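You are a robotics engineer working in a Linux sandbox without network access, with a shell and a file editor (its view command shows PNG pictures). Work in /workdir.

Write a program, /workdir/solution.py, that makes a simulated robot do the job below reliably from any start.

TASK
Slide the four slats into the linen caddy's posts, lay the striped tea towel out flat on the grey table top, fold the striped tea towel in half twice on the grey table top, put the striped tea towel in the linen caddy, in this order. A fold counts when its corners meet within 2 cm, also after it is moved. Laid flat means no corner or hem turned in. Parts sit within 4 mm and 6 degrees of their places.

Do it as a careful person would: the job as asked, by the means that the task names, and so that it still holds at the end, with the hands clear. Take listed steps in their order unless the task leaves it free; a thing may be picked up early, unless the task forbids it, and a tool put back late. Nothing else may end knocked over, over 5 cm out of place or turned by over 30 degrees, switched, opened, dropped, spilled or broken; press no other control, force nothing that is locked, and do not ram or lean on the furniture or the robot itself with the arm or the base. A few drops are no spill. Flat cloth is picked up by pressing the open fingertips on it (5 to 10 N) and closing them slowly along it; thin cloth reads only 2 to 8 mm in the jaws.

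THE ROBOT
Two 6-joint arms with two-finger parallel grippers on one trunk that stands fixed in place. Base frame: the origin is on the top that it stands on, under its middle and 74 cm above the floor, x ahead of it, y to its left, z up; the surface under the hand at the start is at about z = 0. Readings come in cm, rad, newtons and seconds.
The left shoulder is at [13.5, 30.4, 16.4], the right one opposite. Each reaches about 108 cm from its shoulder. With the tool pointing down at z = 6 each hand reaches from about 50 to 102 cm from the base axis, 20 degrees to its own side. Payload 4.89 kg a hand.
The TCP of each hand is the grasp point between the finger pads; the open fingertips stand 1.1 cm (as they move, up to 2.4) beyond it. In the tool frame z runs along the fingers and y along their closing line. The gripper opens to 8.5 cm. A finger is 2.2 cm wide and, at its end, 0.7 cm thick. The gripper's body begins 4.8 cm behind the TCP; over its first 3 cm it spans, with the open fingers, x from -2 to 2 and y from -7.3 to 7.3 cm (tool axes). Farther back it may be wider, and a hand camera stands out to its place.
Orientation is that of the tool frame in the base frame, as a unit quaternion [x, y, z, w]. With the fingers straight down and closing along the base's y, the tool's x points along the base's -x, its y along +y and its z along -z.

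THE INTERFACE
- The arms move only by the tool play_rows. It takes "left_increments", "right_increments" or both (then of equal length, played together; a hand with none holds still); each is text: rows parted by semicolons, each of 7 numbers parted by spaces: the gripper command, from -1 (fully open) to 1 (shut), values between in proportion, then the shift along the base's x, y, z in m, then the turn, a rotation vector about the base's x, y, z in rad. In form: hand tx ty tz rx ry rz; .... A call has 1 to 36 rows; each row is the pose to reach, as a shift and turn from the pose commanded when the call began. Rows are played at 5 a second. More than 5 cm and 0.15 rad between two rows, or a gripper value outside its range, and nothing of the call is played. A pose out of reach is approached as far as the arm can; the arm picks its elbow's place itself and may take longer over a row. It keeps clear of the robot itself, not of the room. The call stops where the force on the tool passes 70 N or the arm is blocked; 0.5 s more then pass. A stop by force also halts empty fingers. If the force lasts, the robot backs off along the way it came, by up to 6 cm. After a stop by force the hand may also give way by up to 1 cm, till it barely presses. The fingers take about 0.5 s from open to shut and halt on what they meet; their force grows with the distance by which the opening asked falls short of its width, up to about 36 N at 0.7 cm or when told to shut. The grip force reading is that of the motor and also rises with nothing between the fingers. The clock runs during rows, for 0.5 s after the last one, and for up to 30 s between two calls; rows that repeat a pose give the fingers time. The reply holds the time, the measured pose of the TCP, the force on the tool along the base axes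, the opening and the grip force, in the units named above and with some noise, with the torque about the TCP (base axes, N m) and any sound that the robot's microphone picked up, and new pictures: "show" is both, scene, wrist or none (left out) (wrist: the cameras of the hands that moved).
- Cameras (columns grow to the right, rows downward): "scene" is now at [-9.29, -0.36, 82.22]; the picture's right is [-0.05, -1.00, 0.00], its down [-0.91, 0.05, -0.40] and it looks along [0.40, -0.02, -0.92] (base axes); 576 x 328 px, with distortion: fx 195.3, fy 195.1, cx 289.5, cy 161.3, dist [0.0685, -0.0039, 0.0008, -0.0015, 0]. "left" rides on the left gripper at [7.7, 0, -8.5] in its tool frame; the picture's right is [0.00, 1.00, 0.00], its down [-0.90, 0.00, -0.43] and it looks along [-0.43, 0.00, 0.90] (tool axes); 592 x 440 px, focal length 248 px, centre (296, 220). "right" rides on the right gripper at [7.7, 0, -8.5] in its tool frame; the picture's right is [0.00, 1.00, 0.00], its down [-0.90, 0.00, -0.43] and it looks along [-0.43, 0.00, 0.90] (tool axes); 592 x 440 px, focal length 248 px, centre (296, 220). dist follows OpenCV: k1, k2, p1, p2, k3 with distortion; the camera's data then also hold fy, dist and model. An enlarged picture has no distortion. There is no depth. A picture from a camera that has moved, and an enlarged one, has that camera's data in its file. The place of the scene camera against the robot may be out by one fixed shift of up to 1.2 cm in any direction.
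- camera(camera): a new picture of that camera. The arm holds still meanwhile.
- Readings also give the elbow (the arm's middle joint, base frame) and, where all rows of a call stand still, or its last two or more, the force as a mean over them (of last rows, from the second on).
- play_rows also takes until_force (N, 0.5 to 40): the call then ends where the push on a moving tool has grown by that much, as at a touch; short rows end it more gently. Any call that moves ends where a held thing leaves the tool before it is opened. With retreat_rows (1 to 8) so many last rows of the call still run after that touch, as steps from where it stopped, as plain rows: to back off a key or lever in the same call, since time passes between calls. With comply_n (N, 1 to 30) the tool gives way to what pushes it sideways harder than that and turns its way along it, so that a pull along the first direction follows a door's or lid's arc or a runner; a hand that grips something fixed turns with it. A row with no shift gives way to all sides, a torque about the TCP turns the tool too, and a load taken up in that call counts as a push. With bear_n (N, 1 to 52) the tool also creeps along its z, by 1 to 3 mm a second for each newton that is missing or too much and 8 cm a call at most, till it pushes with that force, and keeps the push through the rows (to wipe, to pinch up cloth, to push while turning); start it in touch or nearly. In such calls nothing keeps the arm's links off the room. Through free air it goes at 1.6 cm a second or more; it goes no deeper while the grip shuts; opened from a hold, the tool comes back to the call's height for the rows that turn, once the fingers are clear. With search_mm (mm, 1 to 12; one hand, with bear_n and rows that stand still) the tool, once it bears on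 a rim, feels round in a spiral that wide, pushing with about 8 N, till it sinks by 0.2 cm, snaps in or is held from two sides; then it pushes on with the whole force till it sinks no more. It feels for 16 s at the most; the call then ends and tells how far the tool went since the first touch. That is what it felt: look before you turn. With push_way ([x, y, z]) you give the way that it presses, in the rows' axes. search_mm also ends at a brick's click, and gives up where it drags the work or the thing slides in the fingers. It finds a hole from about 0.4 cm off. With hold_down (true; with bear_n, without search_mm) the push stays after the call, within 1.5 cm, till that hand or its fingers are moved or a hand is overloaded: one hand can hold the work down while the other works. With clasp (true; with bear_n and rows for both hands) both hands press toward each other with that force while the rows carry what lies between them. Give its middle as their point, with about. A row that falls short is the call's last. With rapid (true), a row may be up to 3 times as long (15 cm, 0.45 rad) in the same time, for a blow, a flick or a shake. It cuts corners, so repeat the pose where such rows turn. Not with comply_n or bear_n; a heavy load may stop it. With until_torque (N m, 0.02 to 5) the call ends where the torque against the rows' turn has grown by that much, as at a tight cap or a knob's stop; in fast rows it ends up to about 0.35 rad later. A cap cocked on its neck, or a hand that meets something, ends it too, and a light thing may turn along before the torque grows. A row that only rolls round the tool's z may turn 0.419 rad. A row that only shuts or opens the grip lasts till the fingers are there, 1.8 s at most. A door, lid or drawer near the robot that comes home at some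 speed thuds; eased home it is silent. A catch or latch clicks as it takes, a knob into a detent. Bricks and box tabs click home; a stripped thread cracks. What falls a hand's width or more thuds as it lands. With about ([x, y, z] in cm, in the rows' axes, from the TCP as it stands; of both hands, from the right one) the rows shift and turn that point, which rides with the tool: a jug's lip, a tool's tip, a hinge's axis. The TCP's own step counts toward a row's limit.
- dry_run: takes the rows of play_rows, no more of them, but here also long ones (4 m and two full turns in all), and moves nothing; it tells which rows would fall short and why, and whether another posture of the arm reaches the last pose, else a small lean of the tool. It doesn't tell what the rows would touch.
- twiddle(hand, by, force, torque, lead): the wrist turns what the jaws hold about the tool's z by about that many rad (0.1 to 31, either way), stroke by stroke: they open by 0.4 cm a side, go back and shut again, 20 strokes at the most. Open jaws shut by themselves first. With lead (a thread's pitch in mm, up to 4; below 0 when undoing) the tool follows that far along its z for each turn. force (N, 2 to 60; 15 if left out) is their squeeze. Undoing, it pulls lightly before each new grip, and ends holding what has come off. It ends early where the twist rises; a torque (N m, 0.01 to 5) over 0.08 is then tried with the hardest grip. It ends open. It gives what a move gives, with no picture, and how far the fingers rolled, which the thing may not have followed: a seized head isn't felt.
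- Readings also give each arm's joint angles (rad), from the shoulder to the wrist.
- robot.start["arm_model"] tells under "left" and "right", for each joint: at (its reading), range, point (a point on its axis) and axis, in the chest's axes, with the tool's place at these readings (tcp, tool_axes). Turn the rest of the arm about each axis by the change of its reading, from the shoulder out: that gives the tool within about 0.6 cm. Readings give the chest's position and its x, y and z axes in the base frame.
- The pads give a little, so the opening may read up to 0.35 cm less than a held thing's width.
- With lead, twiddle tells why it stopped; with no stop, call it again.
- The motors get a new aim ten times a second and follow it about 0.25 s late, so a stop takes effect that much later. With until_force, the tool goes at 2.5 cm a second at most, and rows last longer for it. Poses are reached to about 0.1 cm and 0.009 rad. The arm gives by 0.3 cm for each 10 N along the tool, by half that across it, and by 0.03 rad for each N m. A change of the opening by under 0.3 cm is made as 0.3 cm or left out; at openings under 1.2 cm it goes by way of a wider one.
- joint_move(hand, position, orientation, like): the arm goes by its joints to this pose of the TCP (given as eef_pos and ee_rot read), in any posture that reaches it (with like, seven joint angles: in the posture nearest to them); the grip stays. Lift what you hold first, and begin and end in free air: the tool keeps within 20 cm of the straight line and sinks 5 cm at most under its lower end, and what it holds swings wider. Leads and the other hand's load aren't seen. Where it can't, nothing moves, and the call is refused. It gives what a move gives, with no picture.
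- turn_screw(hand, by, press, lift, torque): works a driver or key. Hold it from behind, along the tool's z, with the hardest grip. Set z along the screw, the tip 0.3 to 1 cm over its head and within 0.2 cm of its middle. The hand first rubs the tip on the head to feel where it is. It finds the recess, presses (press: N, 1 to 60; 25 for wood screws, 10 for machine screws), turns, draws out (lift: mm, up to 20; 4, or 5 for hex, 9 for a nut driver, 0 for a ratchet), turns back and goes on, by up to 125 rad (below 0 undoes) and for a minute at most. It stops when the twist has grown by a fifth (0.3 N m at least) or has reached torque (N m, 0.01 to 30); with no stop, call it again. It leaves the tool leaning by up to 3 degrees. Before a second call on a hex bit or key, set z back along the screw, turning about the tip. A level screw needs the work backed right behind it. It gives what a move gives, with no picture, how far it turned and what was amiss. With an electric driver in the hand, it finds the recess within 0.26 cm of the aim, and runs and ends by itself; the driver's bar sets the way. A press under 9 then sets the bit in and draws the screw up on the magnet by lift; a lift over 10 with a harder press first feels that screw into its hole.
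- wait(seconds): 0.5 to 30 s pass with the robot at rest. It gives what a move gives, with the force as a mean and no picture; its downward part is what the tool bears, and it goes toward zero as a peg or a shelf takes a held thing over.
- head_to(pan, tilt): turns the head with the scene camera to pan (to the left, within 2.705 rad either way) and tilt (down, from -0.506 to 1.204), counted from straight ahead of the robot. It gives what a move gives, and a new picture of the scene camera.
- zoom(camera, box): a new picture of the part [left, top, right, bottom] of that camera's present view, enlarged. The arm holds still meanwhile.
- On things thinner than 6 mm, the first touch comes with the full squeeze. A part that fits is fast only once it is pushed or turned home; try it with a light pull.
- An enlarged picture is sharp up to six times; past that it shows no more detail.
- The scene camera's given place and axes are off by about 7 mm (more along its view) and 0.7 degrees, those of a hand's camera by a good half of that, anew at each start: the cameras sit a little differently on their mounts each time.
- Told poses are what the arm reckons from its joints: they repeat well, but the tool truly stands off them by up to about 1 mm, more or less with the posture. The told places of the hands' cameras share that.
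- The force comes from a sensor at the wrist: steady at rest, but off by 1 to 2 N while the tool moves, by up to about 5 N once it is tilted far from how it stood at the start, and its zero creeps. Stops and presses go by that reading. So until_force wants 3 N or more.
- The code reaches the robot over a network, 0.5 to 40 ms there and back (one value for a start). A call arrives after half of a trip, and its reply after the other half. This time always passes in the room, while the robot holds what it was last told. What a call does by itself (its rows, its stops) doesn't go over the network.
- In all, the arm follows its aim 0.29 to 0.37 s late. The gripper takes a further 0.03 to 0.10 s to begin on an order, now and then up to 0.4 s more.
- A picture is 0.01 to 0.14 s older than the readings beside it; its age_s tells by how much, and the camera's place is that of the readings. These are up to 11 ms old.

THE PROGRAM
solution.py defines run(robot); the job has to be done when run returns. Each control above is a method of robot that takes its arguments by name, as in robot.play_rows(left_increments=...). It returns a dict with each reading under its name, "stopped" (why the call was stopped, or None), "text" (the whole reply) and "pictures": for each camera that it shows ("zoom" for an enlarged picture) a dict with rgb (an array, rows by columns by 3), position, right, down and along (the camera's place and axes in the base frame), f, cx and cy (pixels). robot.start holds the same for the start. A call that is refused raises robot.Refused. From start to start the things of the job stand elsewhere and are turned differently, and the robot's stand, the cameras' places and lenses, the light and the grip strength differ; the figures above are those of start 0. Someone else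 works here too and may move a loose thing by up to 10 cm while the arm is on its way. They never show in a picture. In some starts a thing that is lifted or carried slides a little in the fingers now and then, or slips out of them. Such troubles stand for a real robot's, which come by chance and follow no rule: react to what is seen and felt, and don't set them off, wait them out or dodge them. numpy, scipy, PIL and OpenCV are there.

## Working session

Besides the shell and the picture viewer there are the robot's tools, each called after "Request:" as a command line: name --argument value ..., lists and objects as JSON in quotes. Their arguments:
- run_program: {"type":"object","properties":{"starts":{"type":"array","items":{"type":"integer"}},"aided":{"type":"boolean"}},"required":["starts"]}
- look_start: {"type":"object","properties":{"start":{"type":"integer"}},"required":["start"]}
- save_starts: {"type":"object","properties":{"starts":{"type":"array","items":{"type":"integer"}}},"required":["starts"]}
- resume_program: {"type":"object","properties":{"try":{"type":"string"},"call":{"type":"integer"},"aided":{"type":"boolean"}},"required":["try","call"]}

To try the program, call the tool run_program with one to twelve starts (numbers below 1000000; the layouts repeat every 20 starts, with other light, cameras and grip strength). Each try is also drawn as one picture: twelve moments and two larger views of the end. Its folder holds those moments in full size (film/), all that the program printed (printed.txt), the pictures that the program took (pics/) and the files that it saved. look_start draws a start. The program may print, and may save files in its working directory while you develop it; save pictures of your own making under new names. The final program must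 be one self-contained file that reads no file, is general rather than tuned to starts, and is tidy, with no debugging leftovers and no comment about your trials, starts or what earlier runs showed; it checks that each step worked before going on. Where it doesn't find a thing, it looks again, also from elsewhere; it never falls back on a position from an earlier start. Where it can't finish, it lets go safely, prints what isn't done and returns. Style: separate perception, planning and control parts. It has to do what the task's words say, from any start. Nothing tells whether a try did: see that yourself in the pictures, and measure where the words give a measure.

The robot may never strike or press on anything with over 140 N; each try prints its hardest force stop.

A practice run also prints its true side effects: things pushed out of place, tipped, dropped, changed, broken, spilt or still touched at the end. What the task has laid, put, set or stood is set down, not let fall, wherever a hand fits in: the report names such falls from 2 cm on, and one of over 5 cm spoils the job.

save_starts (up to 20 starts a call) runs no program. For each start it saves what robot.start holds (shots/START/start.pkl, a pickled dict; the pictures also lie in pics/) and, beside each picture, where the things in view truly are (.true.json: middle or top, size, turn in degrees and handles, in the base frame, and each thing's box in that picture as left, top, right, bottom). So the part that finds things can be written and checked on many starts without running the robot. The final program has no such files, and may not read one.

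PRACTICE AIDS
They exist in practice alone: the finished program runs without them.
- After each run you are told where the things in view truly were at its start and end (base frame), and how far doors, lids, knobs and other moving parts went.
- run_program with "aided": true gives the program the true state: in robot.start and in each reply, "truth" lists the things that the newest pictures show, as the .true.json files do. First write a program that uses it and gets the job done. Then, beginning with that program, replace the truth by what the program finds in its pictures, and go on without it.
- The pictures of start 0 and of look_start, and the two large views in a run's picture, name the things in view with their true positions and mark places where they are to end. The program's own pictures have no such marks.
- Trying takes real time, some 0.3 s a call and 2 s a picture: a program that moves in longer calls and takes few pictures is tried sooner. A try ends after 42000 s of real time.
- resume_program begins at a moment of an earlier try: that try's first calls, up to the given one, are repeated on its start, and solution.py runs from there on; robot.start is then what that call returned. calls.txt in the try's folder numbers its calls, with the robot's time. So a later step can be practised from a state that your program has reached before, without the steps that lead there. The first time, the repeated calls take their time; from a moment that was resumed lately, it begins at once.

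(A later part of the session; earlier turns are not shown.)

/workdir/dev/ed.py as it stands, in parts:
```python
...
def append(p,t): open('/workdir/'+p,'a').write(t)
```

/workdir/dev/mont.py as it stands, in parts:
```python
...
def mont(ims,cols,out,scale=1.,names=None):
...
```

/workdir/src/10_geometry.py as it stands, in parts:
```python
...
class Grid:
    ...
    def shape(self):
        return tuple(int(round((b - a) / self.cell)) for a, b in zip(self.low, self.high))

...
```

```bash
cd /workdir && cat src/40_cloth.py src/20_view.py
```

```text
# ======================================================================================
# Perception: the table and the towel
# ======================================================================================

TOWEL_MAP = Grid((16.0, -84.0), (82.0, 45.0), 0.15)
OUTLINE_STEP = 0.25
CLOTH_TOP = 0.25
NEAR_LEFT, FAR_LEFT, FAR_RIGHT, NEAR_RIGHT = range(4)
FAR, NEAR = 1, 3
QUARTERS = np.array([[-1, 1], [1, 1], [1, -1], [-1, -1]])


@dataclass(frozen=True)
class Room:
    """The free part of the table: its far edge, its right edge and the caddy on its left."""
    far: float
    right: float
    caddy: Body

    @property
    def left(self):
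        return float(self.caddy.corners()[:, 1].min())


def find_room(view, caddy):
    """The table's grey ends ahead of the camera and to its right; the floor beyond is warmer, or washed out."""
    rgb, seen = view.from_above(TOWEL_MAP, 0.0)
    tone = tones_against_table(rgb, seen)
    grey = seen & (tone[..., WARMTH] < 0.11) & (tone[..., LIGHTNESS] > -1.0) & (rgb[..., 0] < 243)
    row, column = TOWEL_MAP.cells(view.camera.place).astype(int)
    band = int(18.0 / TOWEL_MAP.cell)
    rows = np.flatnonzero(ndimage.median_filter(grey[:, column - band:column + band].mean(axis=1), 15) > 0.5)
    columns = np.flatnonzero(ndimage.median_filter(grey[max(row - band, 0):row + band].mean(axis=0), 15) > 0.5)
    return Room(*TOWEL_MAP.places([rows[-1] + 0.5, columns[0] - 0.5]), caddy) if len(rows) and len(columns) else None


def disc(radius):
    size = 2 * int(round(radius / TOWEL_MAP.cell)) + 1
    return cv2.getStructuringElement(cv2.MORPH_ELLIPSE, (size, size))


def grown(mask, radius):
    change = cv2.dilate if radius > 0 else cv2.erode
    return change(mask.astype(np.uint8), disc(abs(radius))).astype(bool)


def parts_touching(mask, seeds):
    labels = ndimage.label(mask)[0]
    return mask & np.isin(labels, labels[seeds])


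def hidden_by(points, view, z):
    """The cells at this height that lie behind the hull of these points."""
    eye = view.camera.place
    shadow = eye + (points - eye) * (eye[2] - z) / (eye[2] - points[:, 2:])
    cells = cv2.convexHull(np.round(TOWEL_MAP.cells(shadow)[:, ::-1]).astype(np.int32))
    return cv2.fillConvexPoly(np.zeros(TOWEL_MAP.shape, np.uint8), cells, 1).astype(bool)


def towel_cells(rgb, clear):
    """The cells of the towel and of its stripes. Shadows and sheen are soft, the towel's edge is sharp."""
    tone = tones_against_table(rgb, clear)
    stripes = clear & (tone[..., WARMTH] > 0.45) & (tone[..., LIGHTNESS] > -0.9)
    if stripes.sum() * TOWEL_MAP.cell ** 2 < 1.0:
        return None
    red = np.log(cv2.GaussianBlur(rgb[..., 0], (0, 0), 0.8) + 12.0)
    white = np.percentile(red[grown(stripes, 1.0) & clear], 80)
    grey = np.median(np.r_[red[clear & (red < white - 0.25)], white - 0.25])
    slope = np.hypot(*np.gradient(red)) / TOWEL_MAP.cell
    sheen = (tone[..., WARMTH] < 0.02) & (red < white - 0.035)
    plain = grown(clear & (slope < 0.2) & (sheen | (red < (grey + white) / 2)), -0.45) & ~grown(stripes, 2.0)
    warm = clear & (tone[..., WARMTH] > 0.13) & grown(stripes, 3.2) & ~grown(stripes, 0.45) | stripes
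    markers = np.zeros(TOWEL_MAP.shape, np.int32)
    markers[parts_touching(plain, grown(~clear, 1.0))] = 1
    markers[warm | (clear & ~sheen & (red > white - 0.15 * (white - grey)))] = 2
    levels = np.where(clear, np.clip(120 * (red - white) + 230, 30, 255), 0).astype(np.uint8)
    basin = clear & (cv2.watershed(np.dstack([levels] * 3), markers) != 1)
    nearest = ndimage.distance_transform_edt(grown(basin | ~clear, 0.45), return_distances=False, return_indices=True)
    beside = red[tuple(nearest)]
    cells = grown(grown(basin & (red > beside + np.clip((white - beside) / 2, 0.03, 0.15)) | warm, 0.3), -0.3)
    return ndimage.binary_fill_holes(cells), stripes


@dataclass(frozen=True)
class Corner:
    """A point of the outline, with the ways from it along the hem and along the short edge.

    The score tells how well the stripes and the angle there suit a true corner of the towel, the
    freedom how much bare table lies beside its two edges.
    """
    place: np.ndarray
    hem: np.ndarray
    edge: np.ndarray
    score: float
    freedom: float

    @property
    def is_true(self):
        return self.score > 0.7

    @property
    def inward(self):
        return unit(self.hem + self.edge)

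    @property
    def across(self):
        """The way into the towel that is square to the hem."""
        return np.sign(left_of(self.hem) @ self.edge) * left_of(self.hem)


class Towel:
    """The towel as it lies: its cells on the map, its outline and the corners of that."""

    def __init__(self, cells, stripes):
        self.cells, self.stripes = cells, stripes
        self.area = cells.sum() * TOWEL_MAP.cell ** 2
        contour = max(cv2.findContours(cells.astype(np.uint8), cv2.RETR_EXTERNAL, cv2.CHAIN_APPROX_NONE)[0], key=len)
        points = ndimage.gaussian_filter1d(TOWEL_MAP.places(contour[:, 0, ::-1]), 1.0, axis=0, mode="wrap")
        run = np.r_[0.0, np.cumsum(np.linalg.norm(np.diff(points, axis=0), axis=1))]
        self.outline = np.column_stack([np.interp(np.arange(0, run[-1], OUTLINE_STEP), run, part) for part in points.T])
        angle = wrap(np.radians(cv2.minAreaRect(self.outline.astype(np.float32))[2]), np.pi / 2)
        self.axes = np.array([direction(angle), left_of(direction(angle))])
        self.corners = [self.corner_at(index) for index in self.bends()]

    @staticmethod
    def among(cells, stripes):
        """The patch of these cells that has most of the stripes, if it is large enough."""
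        labels, count = ndimage.label(cells)
        patch = cells & (labels == np.argmax(ndimage.sum_labels(cells & grown(stripes, 4.0), labels, range(count + 1))))
        return Towel(patch, stripes) if patch.sum() * TOWEL_MAP.cell ** 2 > 20.0 else None

    @staticmethod
    def on_table(view, room):
        """The towel on the free part of the table, if it is there."""
        rgb, seen = view.from_above(TOWEL_MAP, CLOTH_TOP)
        x, y, _ = np.moveaxis(TOWEL_MAP.points(0.0), -1, 0)
        free = (x < room.far) & (y > room.right) & ~hidden_by(room.caddy.corners(), view, CLOTH_TOP)
        found = towel_cells(rgb, ndimage.binary_erosion(seen & free & (y < room.caddy.pose.place[1]), disc(0.45)))
        return found and Towel.among(*found)

    @staticmethod
    def in_caddy(view, caddy):
        """What shows of the towel against the caddy's wooden floor, if anything does."""
        rgb, seen = view.from_above(TOWEL_MAP, CADDY_FLOOR + CLOTH_TOP)
        warmth = tones_against_table(rgb, seen)[..., WARMTH]
        inside = caddy.pose.outward(block((0.0, 0.0), POST_PLACE - 0.7, 0.0) + CADDY_FLOOR * UP)
        white = grown(hidden_by(inside, view, CADDY_FLOOR + CLOTH_TOP) & (warmth < 0.3), -0.3)
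        cells = ndimage.binary_fill_holes(grown(grown(white, 3.0), -2.7))
        return Towel.among(cells, cells & (warmth > 0.45))

    def bends(self):
        """Where the outline turns sharply outward."""
        span = int(2.0 / OUTLINE_STEP)
        before = unit(self.outline - np.roll(self.outline, span, axis=0))
        after = unit(np.roll(self.outline, -span, axis=0) - self.outline)
        turn = np.arctan2(before[:, 0] * after[:, 1] - before[:, 1] * after[:, 0], (before * after).sum(axis=1))
        turn *= np.sign(turn.sum())
        return np.flatnonzero((turn > 0.55) & (turn == ndimage.maximum_filter1d(turn, 2 * span + 1, mode="wrap")))

    def corner_at(self, index):
        place = self.outline[index]
        steps = np.arange(int(0.5 / OUTLINE_STEP), int(3.5 / OUTLINE_STEP))
        arms = [self.outline.take(index + side * steps, axis=0, mode="wrap") for side in (-1, 1)]
        ways = [unit(arm[len(arm) // 2:].mean(axis=0) - arm[:len(arm) // 2].mean(axis=0)) for arm in arms]
        crookedness = sum(np.std(arm @ left_of(way)) for arm, way in zip(arms, ways))
        shape = np.clip(1.1 - (ways[0] @ ways[1]) ** 2 - crookedness, 0.0, 1.1)
        beside = [place + run * way - other for way, other in (ways, ways[::-1]) for run in np.arange(0.0, 8.0, 0.25)]
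        freedom = 1.0 - TOWEL_MAP.sample(self.cells, beside).mean()
        return max((Corner(place, hem, edge, shape * self.stripe_match(place, hem, edge), freedom)
                    for hem, edge in (ways, ways[::-1])), key=lambda corner: corner.score)

    def stripe_match(self, place, hem, edge):
        """The share of lines across the hem on which a white band is followed by the wide stripe."""
        depths = np.arange(0.4, 4.6, 0.15)
        lines = place + np.arange(0.7, 4.0, 0.5)[:, None, None] * hem + depths[:, None] * edge
        orange = TOWEL_MAP.sample(self.stripes, lines) > 0.5
        first = depths[orange.argmax(axis=1)]
        return float(np.mean((1.3 < first) & (first < 3.2) & (orange.sum(axis=1) >= 5)))

    def hem_shows(self, start, end):
        """Whether a stripe lies open beside most of this line."""
        across = np.arange(-4.5, 4.5, 0.3)[:, None] * left_of(unit(end - start))
        lines = np.linspace(start, end, 24)[3:-3, None] + across
        return (TOWEL_MAP.sample(self.stripes, lines) > 0.5).any(axis=1).mean() > 0.8

    def oblong(self):
        """The outline's outermost points: near left, far left, far right and near right."""
        return np.array([self.outline[np.argmax(self.outline @ way)] + 0.15 * way for way in unit(QUARTERS @ self.axes)])

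    def squared(self, index):
        """The oblong's corner as it would lie if its tip weren't turned up."""
        across, along = QUARTERS[index][:, None] * self.axes
        near = self.outline[np.linalg.norm(self.outline - self.oblong()[index], axis=1) < 3.0]
        return Corner((near @ across).max() * across + (near @ along).max() * along, -along, -across, 1.0, 1.0)

    def hem(self, side):
        """The corners of the far or the near hem, one for each hand."""
        return dict(zip(HANDS, map(self.squared, (FAR_LEFT, FAR_RIGHT) if side == FAR else (NEAR_LEFT, NEAR_RIGHT))))

    def size(self):
        """The lengths of the oblong's left, far, right and near side."""
        corners = self.oblong()
        return np.linalg.norm(np.roll(corners, -1, axis=0) - corners, axis=1)

    def unevenness(self):
        """How far the outline strays from the oblong's sides."""
        corners = self.oblong().astype(np.float32)
        return max(abs(cv2.pointPolygonTest(corners, tuple(point), True)) for point in self.outline)

    def misfit(self, short, long):
        """How far the oblong's sides are from these lengths."""
        return float(np.abs(self.size() - [short, long] * 2).max())

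    def turned_in(self):
        """The oblong's corners at which no true corner shows."""
        return [index for index, place in enumerate(self.oblong())
                if not any(corner.is_true and distance(corner.place, place) < 1.0 for corner in self.corners)]

    def lies_open(self):
        return self.area > 0.85 * TOWEL_LONG * TOWEL_SHORT and self.misfit(TOWEL_SHORT, TOWEL_LONG) < 8.0

    def lies_flat(self):
        return (not self.turned_in() and self.misfit(TOWEL_SHORT, TOWEL_LONG) < 1.3
                and self.area > 0.96 * TOWEL_LONG * TOWEL_SHORT and self.unevenness() < 1.9)

    def lies_folded(self, times, slack):
        sides = TOWEL_SHORT / 2, TOWEL_LONG / times
        return max(min(self.misfit(*sides), self.misfit(*sides[::-1])), self.unevenness()) < slack


def stripes_run_through(view, corners):
    """Whether all three stripes show along a folded towel, so that no flap lies on it; its first side is a long one."""
    sides = np.linspace(corners[0], corners[1], 30), np.linspace(corners[3], corners[2], 30)
    lines = np.linspace(*sides, 200, axis=1)[3:-3, 6:-6]
    warmth = ndimage.gaussian_filter1d(tones(view.colours(view.pixels(lines)))[..., WARMTH], 1.0, axis=1)
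    orange = warmth > np.percentile(warmth, [30, 95]) @ [0.55, 0.45]
    return np.mean((orange[:, 1:] & ~orange[:, :-1]).sum(axis=1) >= 3) > 0.9


def rim_height(views, corner):
    """How far the hem's rim stands above the wide stripe near this corner, from their parallax in two views."""
    depths = np.arange(-3.0, 6.0, 0.04)
    lines = (at_height(corner.place) + np.arange(0.8, 3.0, 0.2)[:, None, None] * at_height(corner.hem)
             + depths[:, None] * at_height(corner.edge))
    widths = []
    for view in views:
        rgb = ndimage.gaussian_filter1d(view.colours(view.pixels(lines)), 1.5, axis=1)
        warmth = tones(rgb)[..., WARMTH]
        stripe = depths[np.argmax(warmth > np.percentile(warmth, [15, 90]) @ [0.55, 0.45], axis=1)]
        rise = np.gradient(np.log(rgb[..., 0] + 12.0), axis=1) * (depths < stripe[:, None] - 0.4)
        widths.append(stripe - depths[np.argmax(rise, axis=1)])
    parallax = np.median(widths[0] - widths[1])
    first, second = (view.camera.place for view in views)
    return first[2] * parallax / (distance(first, second) + abs(parallax))


# ======================================================================================
# Perception: pictures
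# ======================================================================================

@dataclass(frozen=True)
class View:
    """A picture without distortion; the camera's x is its right, y its down, z its view."""
    rgb: np.ndarray
    camera: Pose
    focal: float
    centre: np.ndarray

    @staticmethod
    def of(picture):
        axes = np.array([picture["right"], picture["down"], picture["along"]], float)
        camera = Pose(np.array(picture["position"], float), Rotation.from_matrix(axes.T))
        centre = np.array([picture["cx"], picture["cy"]], float) - 0.5
        return View(np.asarray(picture["rgb"]), camera, float(picture["f"]), centre)

    @property
    def size(self):
        return np.array(self.rgb.shape[1::-1])

    def remounted(self, correction):
        return replace(self, camera=self.camera.nudged(correction))

    def pixels(self, points):
        points = np.asarray(points, float)
        local = self.camera.inward(points.reshape(-1, 3)).reshape(points.shape)
        return self.centre + self.focal * local[..., :2] / np.maximum(local[..., 2:], 0.1)

    def shows(self, pixels, margin=0):
        return np.all((pixels >= margin) & (pixels <= self.size - 1 - margin), axis=-1)

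    def colours(self, pixels):
        return cv2.remap(self.rgb.astype(np.float32), pixels.astype(np.float32), None,
                         cv2.INTER_LINEAR, borderMode=cv2.BORDER_REPLICATE)

    def from_above(self, grid, z):
        """The picture laid on a level plane, and the cells that it covers."""
        pixels = self.pixels(grid.points(z))
        return self.colours(pixels), self.shows(pixels)


LIGHTNESS, WARMTH, GREENNESS = range(3)


def tones(rgb):
    """Lightness, warmth (red over blue) and greenness, on a logarithmic scale."""
    red, green, blue = np.moveaxis(np.log(rgb + 12.0), -1, 0)
    return np.stack([(red + green + blue) / 3, red - blue, green - (0.7 * red + 0.3 * blue)], -1)


def tones_against_table(rgb, seen=None):
    """Tones of a picture, counted from those of the table, which is its commonest greyish colour."""
    tone = tones(cv2.GaussianBlur(rgb.astype(np.float32), (0, 0), 0.7))
    samples = tone.reshape(-1, 3) if seen is None else tone[seen]
    counts, bins = np.histogram(samples[:, WARMTH], np.arange(-0.4, 0.25, 0.02))
    warmth = bins[np.argmax(ndimage.uniform_filter1d(counts, 3))] + 0.01
    table = samples[np.abs(samples[:, WARMTH] - warmth) < 0.06]
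    return tone - np.median(table if len(table) else samples, axis=0)
```

```bash
cd /workdir && ls -la --time-style=full-iso runs/ | tail -14; for s in 325 330; do echo == $s; ls runs/124_start$s/pics/*zoom.png | tail -22 | xargs -n1 basename | tr '\n' ' '; echo; done; tail -75 runs/124_start325/calls.txt | cut -c1-170
```

```text
drwxr-xr-x   4 agent agent  4096 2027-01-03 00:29:37.042559672 +0000 122_start316
drwxr-xr-x   4 agent agent  4096 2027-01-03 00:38:49.154582960 +0000 123_start316
drwxr-xr-x   4 agent agent  4096 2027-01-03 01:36:25.682728750 +0000 124_start324
drwxr-xr-x   4 agent agent  4096 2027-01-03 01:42:07.746743178 +0000 124_start325
drwxr-xr-x   4 agent agent  4096 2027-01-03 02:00:06.338788671 +0000 124_start326
drwxr-xr-x   4 agent agent  4096 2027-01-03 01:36:47.374729665 +0000 124_start327
drwxr-xr-x   4 agent agent  4096 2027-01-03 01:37:59.186732694 +0000 124_start328
drwxr-xr-x   4 agent agent  4096 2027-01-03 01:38:04.710732927 +0000 124_start329
drwxr-xr-x   4 agent agent  4096 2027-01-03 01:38:30.430734012 +0000 124_start330
drwxr-xr-x   4 agent agent  4096 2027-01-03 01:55:51.350777916 +0000 124_start331
drwxr-xr-x   4 agent agent  4096 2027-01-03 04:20:39.259144358 +0000 124_start332
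drwxr-xr-x   4 agent agent  4096 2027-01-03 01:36:56.390730045 +0000 124_start333
drwxr-xr-x   4 agent agent  4096 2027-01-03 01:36:34.230729111 +0000 124_start334
drwxr-xr-x   4 agent agent  4096 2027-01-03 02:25:21.038852559 +0000 124_start335
== 325
155_zoom.png 158_zoom.png 166_zoom.png 180_zoom.png 183_zoom.png 199_zoom.png 225_zoom.png 255_zoom.png 282_zoom.png 285_zoom.png 286_zoom.png 289_zoom.png 290_zoom.png 304_zoom.png 311_zoom.png 315_zoom.png 330_zoom.png 346_zoom.png 347_zoom.png 355_zoom.png 378_zoom.png 379_zoom.png 
== 330
137_zoom.png 138_zoom.png 141_zoom.png 149_zoom.png 161_zoom.png 165_zoom.png 181_zoom.png 209_zoom.png 234_zoom.png 237_zoom.png 238_zoom.png 242_zoom.png 243_zoom.png 256_zoom.png 264_zoom.png 267_zoom.png 282_zoom.png 301_zoom.png 302_zoom.png 310_zoom.png 333_zoom.png 334_zoom.png 
260 456.6 s play_rows
261 461.9 s play_rows
262 462.9 s wait
263 462.9 s zoom
264 468.7 s play_rows
265 471.3 s play_rows
266 473.8 s play_rows
267 476.3 s play_rows
268 482.4 s play_rows
269 483.4 s wait
270 483.4 s zoom
271 487.8 s play_rows
272 488.8 s wait
273 488.8 s zoom
274 492.2 s play_rows
275 495.2 s play_rows
276 496.7 s play_rows
277 497.8 s play_rows
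278 504.1 s play_rows
279 505.3 s play_rows
280 508.4 s play_rows
281 509.4 s play_rows
282 512.5 s play_rows
283 514.0 s play_rows
284 515.0 s play_rows
285 515.9 s play_rows
286 516.9 s wait
287 517.0 s zoom
288 521.3 s play_rows
289 529.2 s play_rows
290 537.1 s play_rows
291 538.0 s play_rows
292 540.2 s play_rows
293 542.5 s play_rows
294 546.0 s play_rows
295 548.8 s play_rows
296 550.1 s play_rows
297 553.0 s play_rows
298 555.7 s play_rows
299 557.1 s play_rows
300 560.0 s play_rows
301 561.0 s wait
302 561.0 s zoom
303 561.2 s zoom
304 565.6 s play_rows
305 568.1 s play_rows
306 576.0 s play_rows
307 580.0 s play_rows
308 584.5 s play_rows
309 585.5 s wait
310 585.6 s zoom
311 589.1 s play_rows
312 592.4 s play_rows
313 595.5 s play_rows
314 596.9 s play_rows
315 598.0 s play_rows
316 603.7 s play_rows
317 609.3 s play_rows
318 616.6 s play_rows
319 617.7 s play_rows
320 619.2 s play_rows
321 622.2 s play_rows
322 623.7 s play_rows
323 624.6 s play_rows
324 626.0 s play_rows
325 627.5 s play_rows
326 630.4 s play_rows
327 633.1 s play_rows
328 634.4 s play_rows
329 635.8 s play_rows
330 639.5 s play_rows
331 640.5 s wait
332 640.5 s zoom
333 640.7 s zoom
334 644.2 s play_rows
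```

```bash
cd /workdir && cat src/60_control.py; cat dev/derive.py dev/mont.py; cat bw.sh zb.sh build.sh; cat dev/wbase.py
```

```text
# ======================================================================================
# Control
# ======================================================================================

MOST_ROWS = 36
CLEAR_HEIGHT = 13.0


class Setback(Exception):
    """A step has not worked; the message says what is amiss."""


def keep_trying(step, recover, tries, failure):
    """Repeat a step until it returns something, and recover from each setback on the way."""
    for _ in range(tries):
        try:
            outcome = step()
            if outcome:
                return outcome
        except Setback as setback:
            print(f"Setback: {setback}")
            for _ in range(2):
                with suppress(Setback):
                    recover()
                    break
    raise Setback(failure)


class Arms:
    """Moves the two hands and keeps track of what they were last told."""

    def __init__(self, robot):
        self.robot = robot
        self.reading = robot.start
        self.aims = {hand: self.pose(hand) for hand in HANDS}
        self.widths = {hand: min(self.opening(hand), FULL_OPENING) for hand in HANDS}

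    def pose(self, hand):
        return Pose(np.array(self.reading[f"{hand}_eef_pos"]), Rotation.from_quat(self.reading[f"{hand}_ee_rot"]))

    def force(self, hand):
        return np.array(self.reading[f"{hand}_wrist_force"])

    def opening(self, hand):
        return float(self.reading[f"{hand}_opening"])

    def row(self, hand, pose, width):
        aim = self.aims[hand]
        numbers = [1 - 2 * width / FULL_OPENING, *(pose.place - aim.place) / 100,
                   *(pose.turn * aim.turn.inv()).as_rotvec()]
        return " ".join(f"{number:.5f}" for number in numbers)

    def follow(self, paths, widths=None, **options):
        """Play paths of equal length, with an opening for each row; returns why they stopped, if so."""
        count = len(next(iter(paths.values())))
        widths = {hand: [self.widths[hand]] * count for hand in paths} | (widths or {})
        for first in range(0, count, MOST_ROWS):
            rows = range(first, min(first + MOST_ROWS, count))
            texts = {f"{hand}_increments": "; ".join(self.row(hand, path[k], widths[hand][k]) for k in rows)
                     for hand, path in paths.items()}
            try:
                self.reading = self.robot.play_rows(**texts, **options)
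            except self.robot.Refused as refusal:
                raise Setback(f"a move was refused: {refusal}") from refusal
            stopped = self.reading["stopped"] or ("out of reach" in self.reading["text"] and "a pose is out of reach")
            for hand, path in paths.items():
                self.aims[hand] = self.pose(hand) if stopped else path[rows[-1]]
                self.widths[hand] = widths[hand][rows[-1]]
            if stopped:
                return stopped
        return None

    def complete(self, paths, width):
        widths = None if width is None else {hand: [width] * len(path) for hand, path in paths.items()}
        stopped = self.follow(paths, widths)
        if stopped:
            raise Setback(stopped)

    def move(self, *stages, step=4.5, width=None):
        """Go straight to each set of poses in turn."""
        self.complete(paths_through(self.aims, stages, step), width)

    def lead(self, *stances, step=2.5, width=None):
        """Take up each of these stances in turn."""
        self.complete(stance_paths([stances[0].of(self.aims), *stances], step), width)

    def travel(self, goals, height=CLEAR_HEIGHT, **options):
        """Go to these poses by a way that keeps above this height."""
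        over = {hand: raised(goal, height) for hand, goal in goals.items()}
        stages = [over, goals] if any(goal.place[2] < height - 0.5 for goal in goals.values()) else [goals]
        if any(self.aims[hand].place[2] < height - 0.5 for hand in goals):
            stages.insert(0, {hand: raised(self.aims[hand], height) for hand in goals})
        self.move(*stages, **options)

    def trim(self, hand, goal):
        """Take out what is left between a hand and its goal."""
        for _ in range(3):
            pose = self.pose(hand)
            if distance(pose.place[:2], goal.place[:2]) < 0.03 and (pose.turn * goal.turn.inv()).magnitude() < 0.003:
                break
            self.aims[hand] = pose
            self.move({hand: goal})

    def shift(self, hands, shift, step=4.5):
        self.move({hand: self.aims[hand].shifted(shift) for hand in hands}, step=step)

    def grip(self, hands, width):
        self.follow({hand: [self.aims[hand]] for hand in hands}, {hand: [width] for hand in hands})

    def rest(self, seconds=0.5):
        self.reading = self.robot.wait(seconds=seconds)

    def push(self, hand, shift, force, step=0.3):
        """Go slowly until the push has grown by this force; tells whether it did."""
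        start = self.aims[hand]
        parts = np.linspace(0, 1, int(np.ceil(np.linalg.norm(shift) / step)) + 1)[1:]
        stopped = self.follow({hand: [start.shifted(part * np.asarray(shift)) for part in parts]}, until_force=force)
        if stopped:
            self.aims[hand] = start.shifted(unit(shift) * ((self.pose(hand).place - start.place) @ unit(shift)))
        return bool(stopped)

    def drag(self, goals, step):
        """Bear down on what the fingertips touch, and draw it along to the goals."""
        goals = {hand: goal.shifted((self.aims[hand].place[2] - goal.place[2]) * UP) for hand, goal in goals.items()}
        stopped = self.follow(straight_paths(self.aims, goals, step), bear_n=4.0)
        self.aims.update({hand: self.pose(hand) for hand in goals})
        if stopped:
            raise Setback(stopped)


class Cameras:
    """Takes enlarged pictures, corrected for how each hand camera truly sits on its mount."""

    def __init__(self, robot, arms):
        self.robot = robot
        self.arms = arms
        self.whole = {name: View.of(picture) for name, picture in robot.start["pictures"].items()}
        self.corrections = {name: np.zeros(6) for name in self.whole}

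    def look(self, name, points):
        """A picture of the part of the camera's view that holds these points."""
        whole = self.whole[name]
        if name in HANDS:
            mount = Pose(CAMERA_PLACE, Rotation.from_matrix(CAMERA_AXES.T))
            whole = replace(whole, camera=self.arms.pose(name) * mount)
        pixels = whole.pixels(points)
        low = np.clip(pixels.min(axis=0) - 8, 0, whole.size - 100)
        high = np.clip(pixels.max(axis=0) + 8, low + 60, whole.size)
        reply = self.robot.zoom(camera=name, box=[int(edge) for edge in (*low, *high)])
        return View.of(reply["pictures"]["zoom"]).remounted(self.corrections[name])
"""derive camera corrections, caddy and room of an unaided run from its pictures; writes log.txt for resumed()"""
import sys,glob,cv2,numpy as np,runpy,json,pickle,os
S=runpy.run_path('/workdir/old/final_v2.py'); globals().update({k:v for k,v in S.items() if not k.startswith('__')})
np.set_printoptions(precision=1,suppress=True,linewidth=200)
def pic_of(f):
    j=json.load(open(f[:-4]+'.json')); j['rgb']=cv2.imread(f)[...,::-1].copy(); return j
def zooms(run): return sorted(glob.glob(f'/workdir/runs/{run}/pics/*zoom.png'),key=lambda f:int(os.path.basename(f).split('_')[0]))
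class A:
    def __getattr__(s,n): return lambda *a,**k:None
def derive(run):
    z=zooms(run); it=iter(z)
    class C:
        corrections={h:np.zeros(6) for h in ('left','right','scene')}
        def look(s,name,points): return View.of(pic_of(next(it))).remounted(s.corrections[name])
    cams=C(); w=CaddyWatch(A(),cams); w.get_bearings()
    return cams.corrections,w.caddy,z
if __name__=='__main__':
  for run in sys.argv[1:]:
    corr,caddy,z=derive(run)
    V=lambda k,h:View.of(pic_of(z[k])).remounted(corr[h])
    room=find_room(V(-9,RIGHT),caddy)
    with open(f'/workdir/runs/{run}/log.txt','w') as o:
        for h in HANDS: print('CORR',h,*corr[h],file=o)
        print('CADDY',*caddy.pose.place,caddy.pose.yaw,file=o); print('find_room Room(%.3f, %.3f'%(room.far,room.right),file=o)
        print(run,round(room.far,1),round(room.right,1))
        for k,h in ((-9,RIGHT),(-8,RIGHT),(-7,LEFT),(-6,LEFT),(-5,RIGHT)):
            t=Towel.on_table(V(k,h),room); print('  ',z[k][-12:-9],t.oblong().ravel(), round(t.unevenness(),1)); print('OBLONG',k,t.oblong().tolist(),file=o)
import sys,cv2,numpy as np,pickle,os
def load(f):
    if f.endswith('.pkl'): return pickle.load(open(f,'rb'))['pic']['rgb'][...,::-1].copy()
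    return cv2.imread(f)
def mont(ims,cols,out,scale=1.,names=None):
    h=max(i.shape[0] for i in ims); w=max(i.shape[1] for i in ims)
    rows=(len(ims)+cols-1)//cols
    M=np.zeros((rows*h,cols*w,3),np.uint8)
    for k,i in enumerate(ims):
        y,x=k//cols*h,k%cols*w
        M[y:y+i.shape[0],x:x+i.shape[1]]=i if i.ndim==3 else i[...,None]
        if names: cv2.putText(M,names[k],(x+4,y+int(16/scale)),0,.5/scale,(0,255,255),max(1,int(round(1/scale))))
    if scale!=1: M=cv2.resize(M,None,fx=scale,fy=scale,interpolation=cv2.INTER_AREA)
    cv2.imwrite(out,M)
if __name__=='__main__':
    out,cols,scale=sys.argv[1],int(sys.argv[2]),float(sys.argv[3]); fs=sys.argv[4:]
    mont([load(f) for f in fs],cols,out,scale,[os.path.basename(f)[:-4] for f in fs])
#!/bin/bash
cd /workdir; cat src/*.py dev/harness.py dev/common.py dev/wbase.py dev/$1.py > solution.py; python3 -m py_compile solution.py && echo built
#!/bin/bash
cd /workdir; cat src/*.py dev/harness.py dev/common.py dev/zbase.py dev/$1.py > solution.py; python3 -m py_compile solution.py && wc -l solution.py
#!/bin/bash
# usage: build.sh [experiment]   (no argument: the final program)
cd /workdir
if [ -z "$1" ]; then cat src/*.py > solution.py; else cat src/*.py dev/harness.py dev/common.py dev/$1.py > solution.py; fi
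python3 -m py_compile solution.py && wc -l solution.py
mkdir -p /tmp/099_start1 && cd /tmp/099_start1 && python3 -c "import runpy; runpy.run_path('/workdir/solution.py')['run']; print('loads')"
def shot(tag, cams=('right', 'scene')):
    s, c = SPY[0], SPY[1]; p = np.array(s.last['right_eef_pos'])
    log('PEEK', tag)
    for cam in cams:
        if cam == 'scene': c.look('scene', np.r_[block(p - [-5, 4, p[2] / 2], (14, 16), 0), [p + [0, 0, 3]]])
        else: s.camera(camera=cam)
def watch_from_right(arms, caddy):
    pass
def stow_try(robot, src, ways, aside=STOW_ASIDE, peeks=False, end=None):
    arms, cams, watch, f = resumed(robot, src); hands = f.hands; edge = f.room.right; caddy = watch.caddy
    B = ways[0][5] if len(ways[0]) > 5 else 0.0
    hold = hands.scoop(f.room.far - 26.0 + aside, edge)
    log('TEST', dict(ways=ways, aside=aside))
    hands.carry(Hold(hold.x, edge + 5.0, 10.0, 0.6, 0.0, B / 2), Hold(hold.x, edge + 14.0, 29.0, 0.0, 0.0, B))
    def H(w):
        h = caddy_hold(caddy, *w[:4]); return replace(h, yaw=h.yaw + (w[4] if len(w) > 4 else 0), bank=w[5] if len(w) > 5 else 0)
    hands.carry(H(ways[0]), step=3.0)
    if peeks:
        shot(0)
        for k, w in enumerate(ways[1:]): hands.carry(H(w), step=2.0); shot(k + 1)
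    else: hands.carry(*map(H, ways[1:]), step=2.0)
    along, across = ways[-1][:2]; rest = ways[-1][4:]
    arms.grip([RIGHT], 1.8)
    arms.lead(H((along - 2.0, across, 6.0, 0.4, *rest)), step=1.5)
    arms.lead(caddy_hold(caddy, along - 2.0, across, 11.0), step=1.5, width=PINCH_OPENING)
    spot = caddy_hold(caddy, along - 2.0, across + aside, 0.0)
    hands.smooth(np.array([spot.x, spot.y]), direction(spot.yaw + np.pi / 4), spot.yaw, CADDY_FLOOR + 1.2)
    if end: end(arms, hands, caddy)
    pack = f.look_into_caddy(); ok = f.stripes_show(LEFT, pack, CADDY_FLOOR + 1.0); c = true_corners(SPY[0])
    print('RESULT stripes', ok, 'spread %.1f' % np.linalg.norm(c[:, None] - c, axis=-1).max(), 'top', [t['top_z'] for t in SPY[0].truth if 'own_corners' in t], pack.size())
NOW = [(16, -2.4, 29, .4), (15, -2.4, 16, .4), (3, 3.9, 8, .5), (-4, 6.3, 5.2, .5), (-8, 4.8, 3.4, .4)]
import re, ast
def logged_strip(robot, src):
    """the strip as it is now"""
def side_shot(tag, cams=('scene',)):
    s, c = SPY[0], SPY[1]; log('PEEK', tag); y = SPY[2]
    for cam in cams:
        if cam == 'scene': c.look('scene', np.r_[block(y + [-9, -15], (11, 21), 0), block(y + [-9, -15], (6, 12), 12)])
        else: s.camera(camera=cam)
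ARCH = [(0.04, 0.7, 4.0, 0.84, 0.12, -0.31), (0.16, 3.2, 7.5, 0.0, 0.45, -0.45), (0.35, 7.0, 12.4, -0.3, 0.57, -0.43),
        (0.59, 9.0, 13.6, -0.64, 0.56, -0.28), (0.81, 8.6, 9.4, -0.97, 0.46, -0.14),
        (0.94, 4.0, 5.2, -1.05, 0.19, -0.05), (0.97, 0.0, 3.2, -1.05, 0.0, 0.0)]
def fold_try(robot, src, arch=ARCH, peeks=(), aside=TURNOVER_ASIDE, first=None, after=None, held=False, offset=(0.3, 0.9)):
    arms, cams, watch, f = resumed(robot, src); hands = f.hands; edge = f.room.right
    strip = f.look()
    if first: first(arms, hands, strip); strip = f.look()
    overhang = 2.0 + np.clip(strip.size()[FAR] - TOWEL_LONG, 0.4, 1.4)
    hands.slide(*edge_slide(strip, FAR_RIGHT, 5.3, (strip.oblong()[FAR_LEFT][0], edge - overhang)))
    corners = f.look().oblong()
    hands.bend_up(corners[FAR_RIGHT][0], edge)
    hold = hands.scoop(corners[FAR_RIGHT][0] - aside, edge)
    log('STATE', repr(dict(corners=corners.tolist(), hold=[float(v) for v in astuple(hold)], depth=float(hold.y - (edge - overhang)), n=SPY[0].n)))
    turn_try(arms, hands, f, corners, hold, hold.y - (edge - overhang), arch, peeks, aside, after, offset)
def held_try(robot, src, arch=ARCH, peeks=(), after=None, offset=(0.3, 0.9), aside=TURNOVER_ASIDE, **k):
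    arms, cams, watch, f = resumed(robot, src); arms.widths[RIGHT] = 0.0
    st = [ast.literal_eval(l[6:]) for l in open('/workdir/runs/%s_start%d/log.txt' % (src, seed())) if l.startswith('STATE')][0]
    turn_try(arms, f.hands, f, np.array(st['corners']), Hold(*st['hold']), st['depth'], arch, peeks, aside, after, offset, **k)
def turn_try(arms, hands, f, corners, hold, depth, arch, peeks, aside, after, offset, step=2.2):
    SPY.append(corners[FAR_LEFT])
    laid = Hold(corners[FAR_LEFT][0] - aside + offset[0], corners[FAR_LEFT][1] - depth + offset[1], 1.6, -1.05)
    holds = [Hold(blend(hold, laid, a[0]).x - a[1], blend(hold, laid, a[0]).y, *a[2:]) for a in arch] + [laid]
    log('TEST', dict(arch=arch)); k = 0
    for p in list(peeks) + [len(holds) - 1]:
        hands.carry(*holds[k:p + 1], step=step); k = p + 1
        if peeks: side_shot(p, ('scene', 'right'))
    arms.lead(replace(laid, z=laid.z + 0.6), width=1.4)
    arms.lead(replace(laid, y=laid.y + depth + 2.0, z=laid.z + 0.6), step=1.0)
    arms.lead(replace(laid, y=laid.y + depth + 3.0, z=10.0, tilt=-0.5), step=4.0)
    hands.smooth(corners[FAR_LEFT], unit([-1.0, -1.0]), -np.pi / 4, 1.2)
    hands.pat(corners[NEAR_LEFT] + [1.8, 2.0 - TOWEL_LONG / 2], -np.pi / 4)
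    def result():
        pack = f.look([RIGHT]); ok = f.stripes_show(RIGHT, pack, 1.0); c = true_corners(SPY[0])
        print('RESULT stripes', ok, 'spread %.1f' % np.linalg.norm(c[:, None] - c, axis=-1).max(), 'top', [t['top_z'] for t in SPY[0].truth if 'own_corners' in t], pack.size()); return pack
    pack = result()
    if after: after(arms, hands, pack, corners); result()
```

```bash
cd /workdir && python3 - <<'E'
import sys,cv2
sys.path.insert(0,'dev')
from mont import mont
for s,ks in ((325,[290,304,311,315,330,346,347,355,378]),(330,[234,243,256,264,267,282,301,310,333])):
    ims=[]
    for k in ks:
        im=cv2.imread(f'runs/124_start{s}/pics/{k:03d}_zoom.png'); f=min(620/im.shape[1],470/im.shape[0]); ims.append(cv2.resize(im,None,fx=f,fy=f,interpolation=cv2.INTER_AREA))
    mont(ims,3,f'v/s{s}.png',1.,[str(k) for k in ks])
E
ls runs/124_start325/film
```

```text
00_0s.png
01_33s.png
02_61s.png
03_95s.png
04_121s.png
05_155s.png
06_194s.png
07_245s.png
08_311s.png
09_439s.png
10_542s.png
11_644s.png
```

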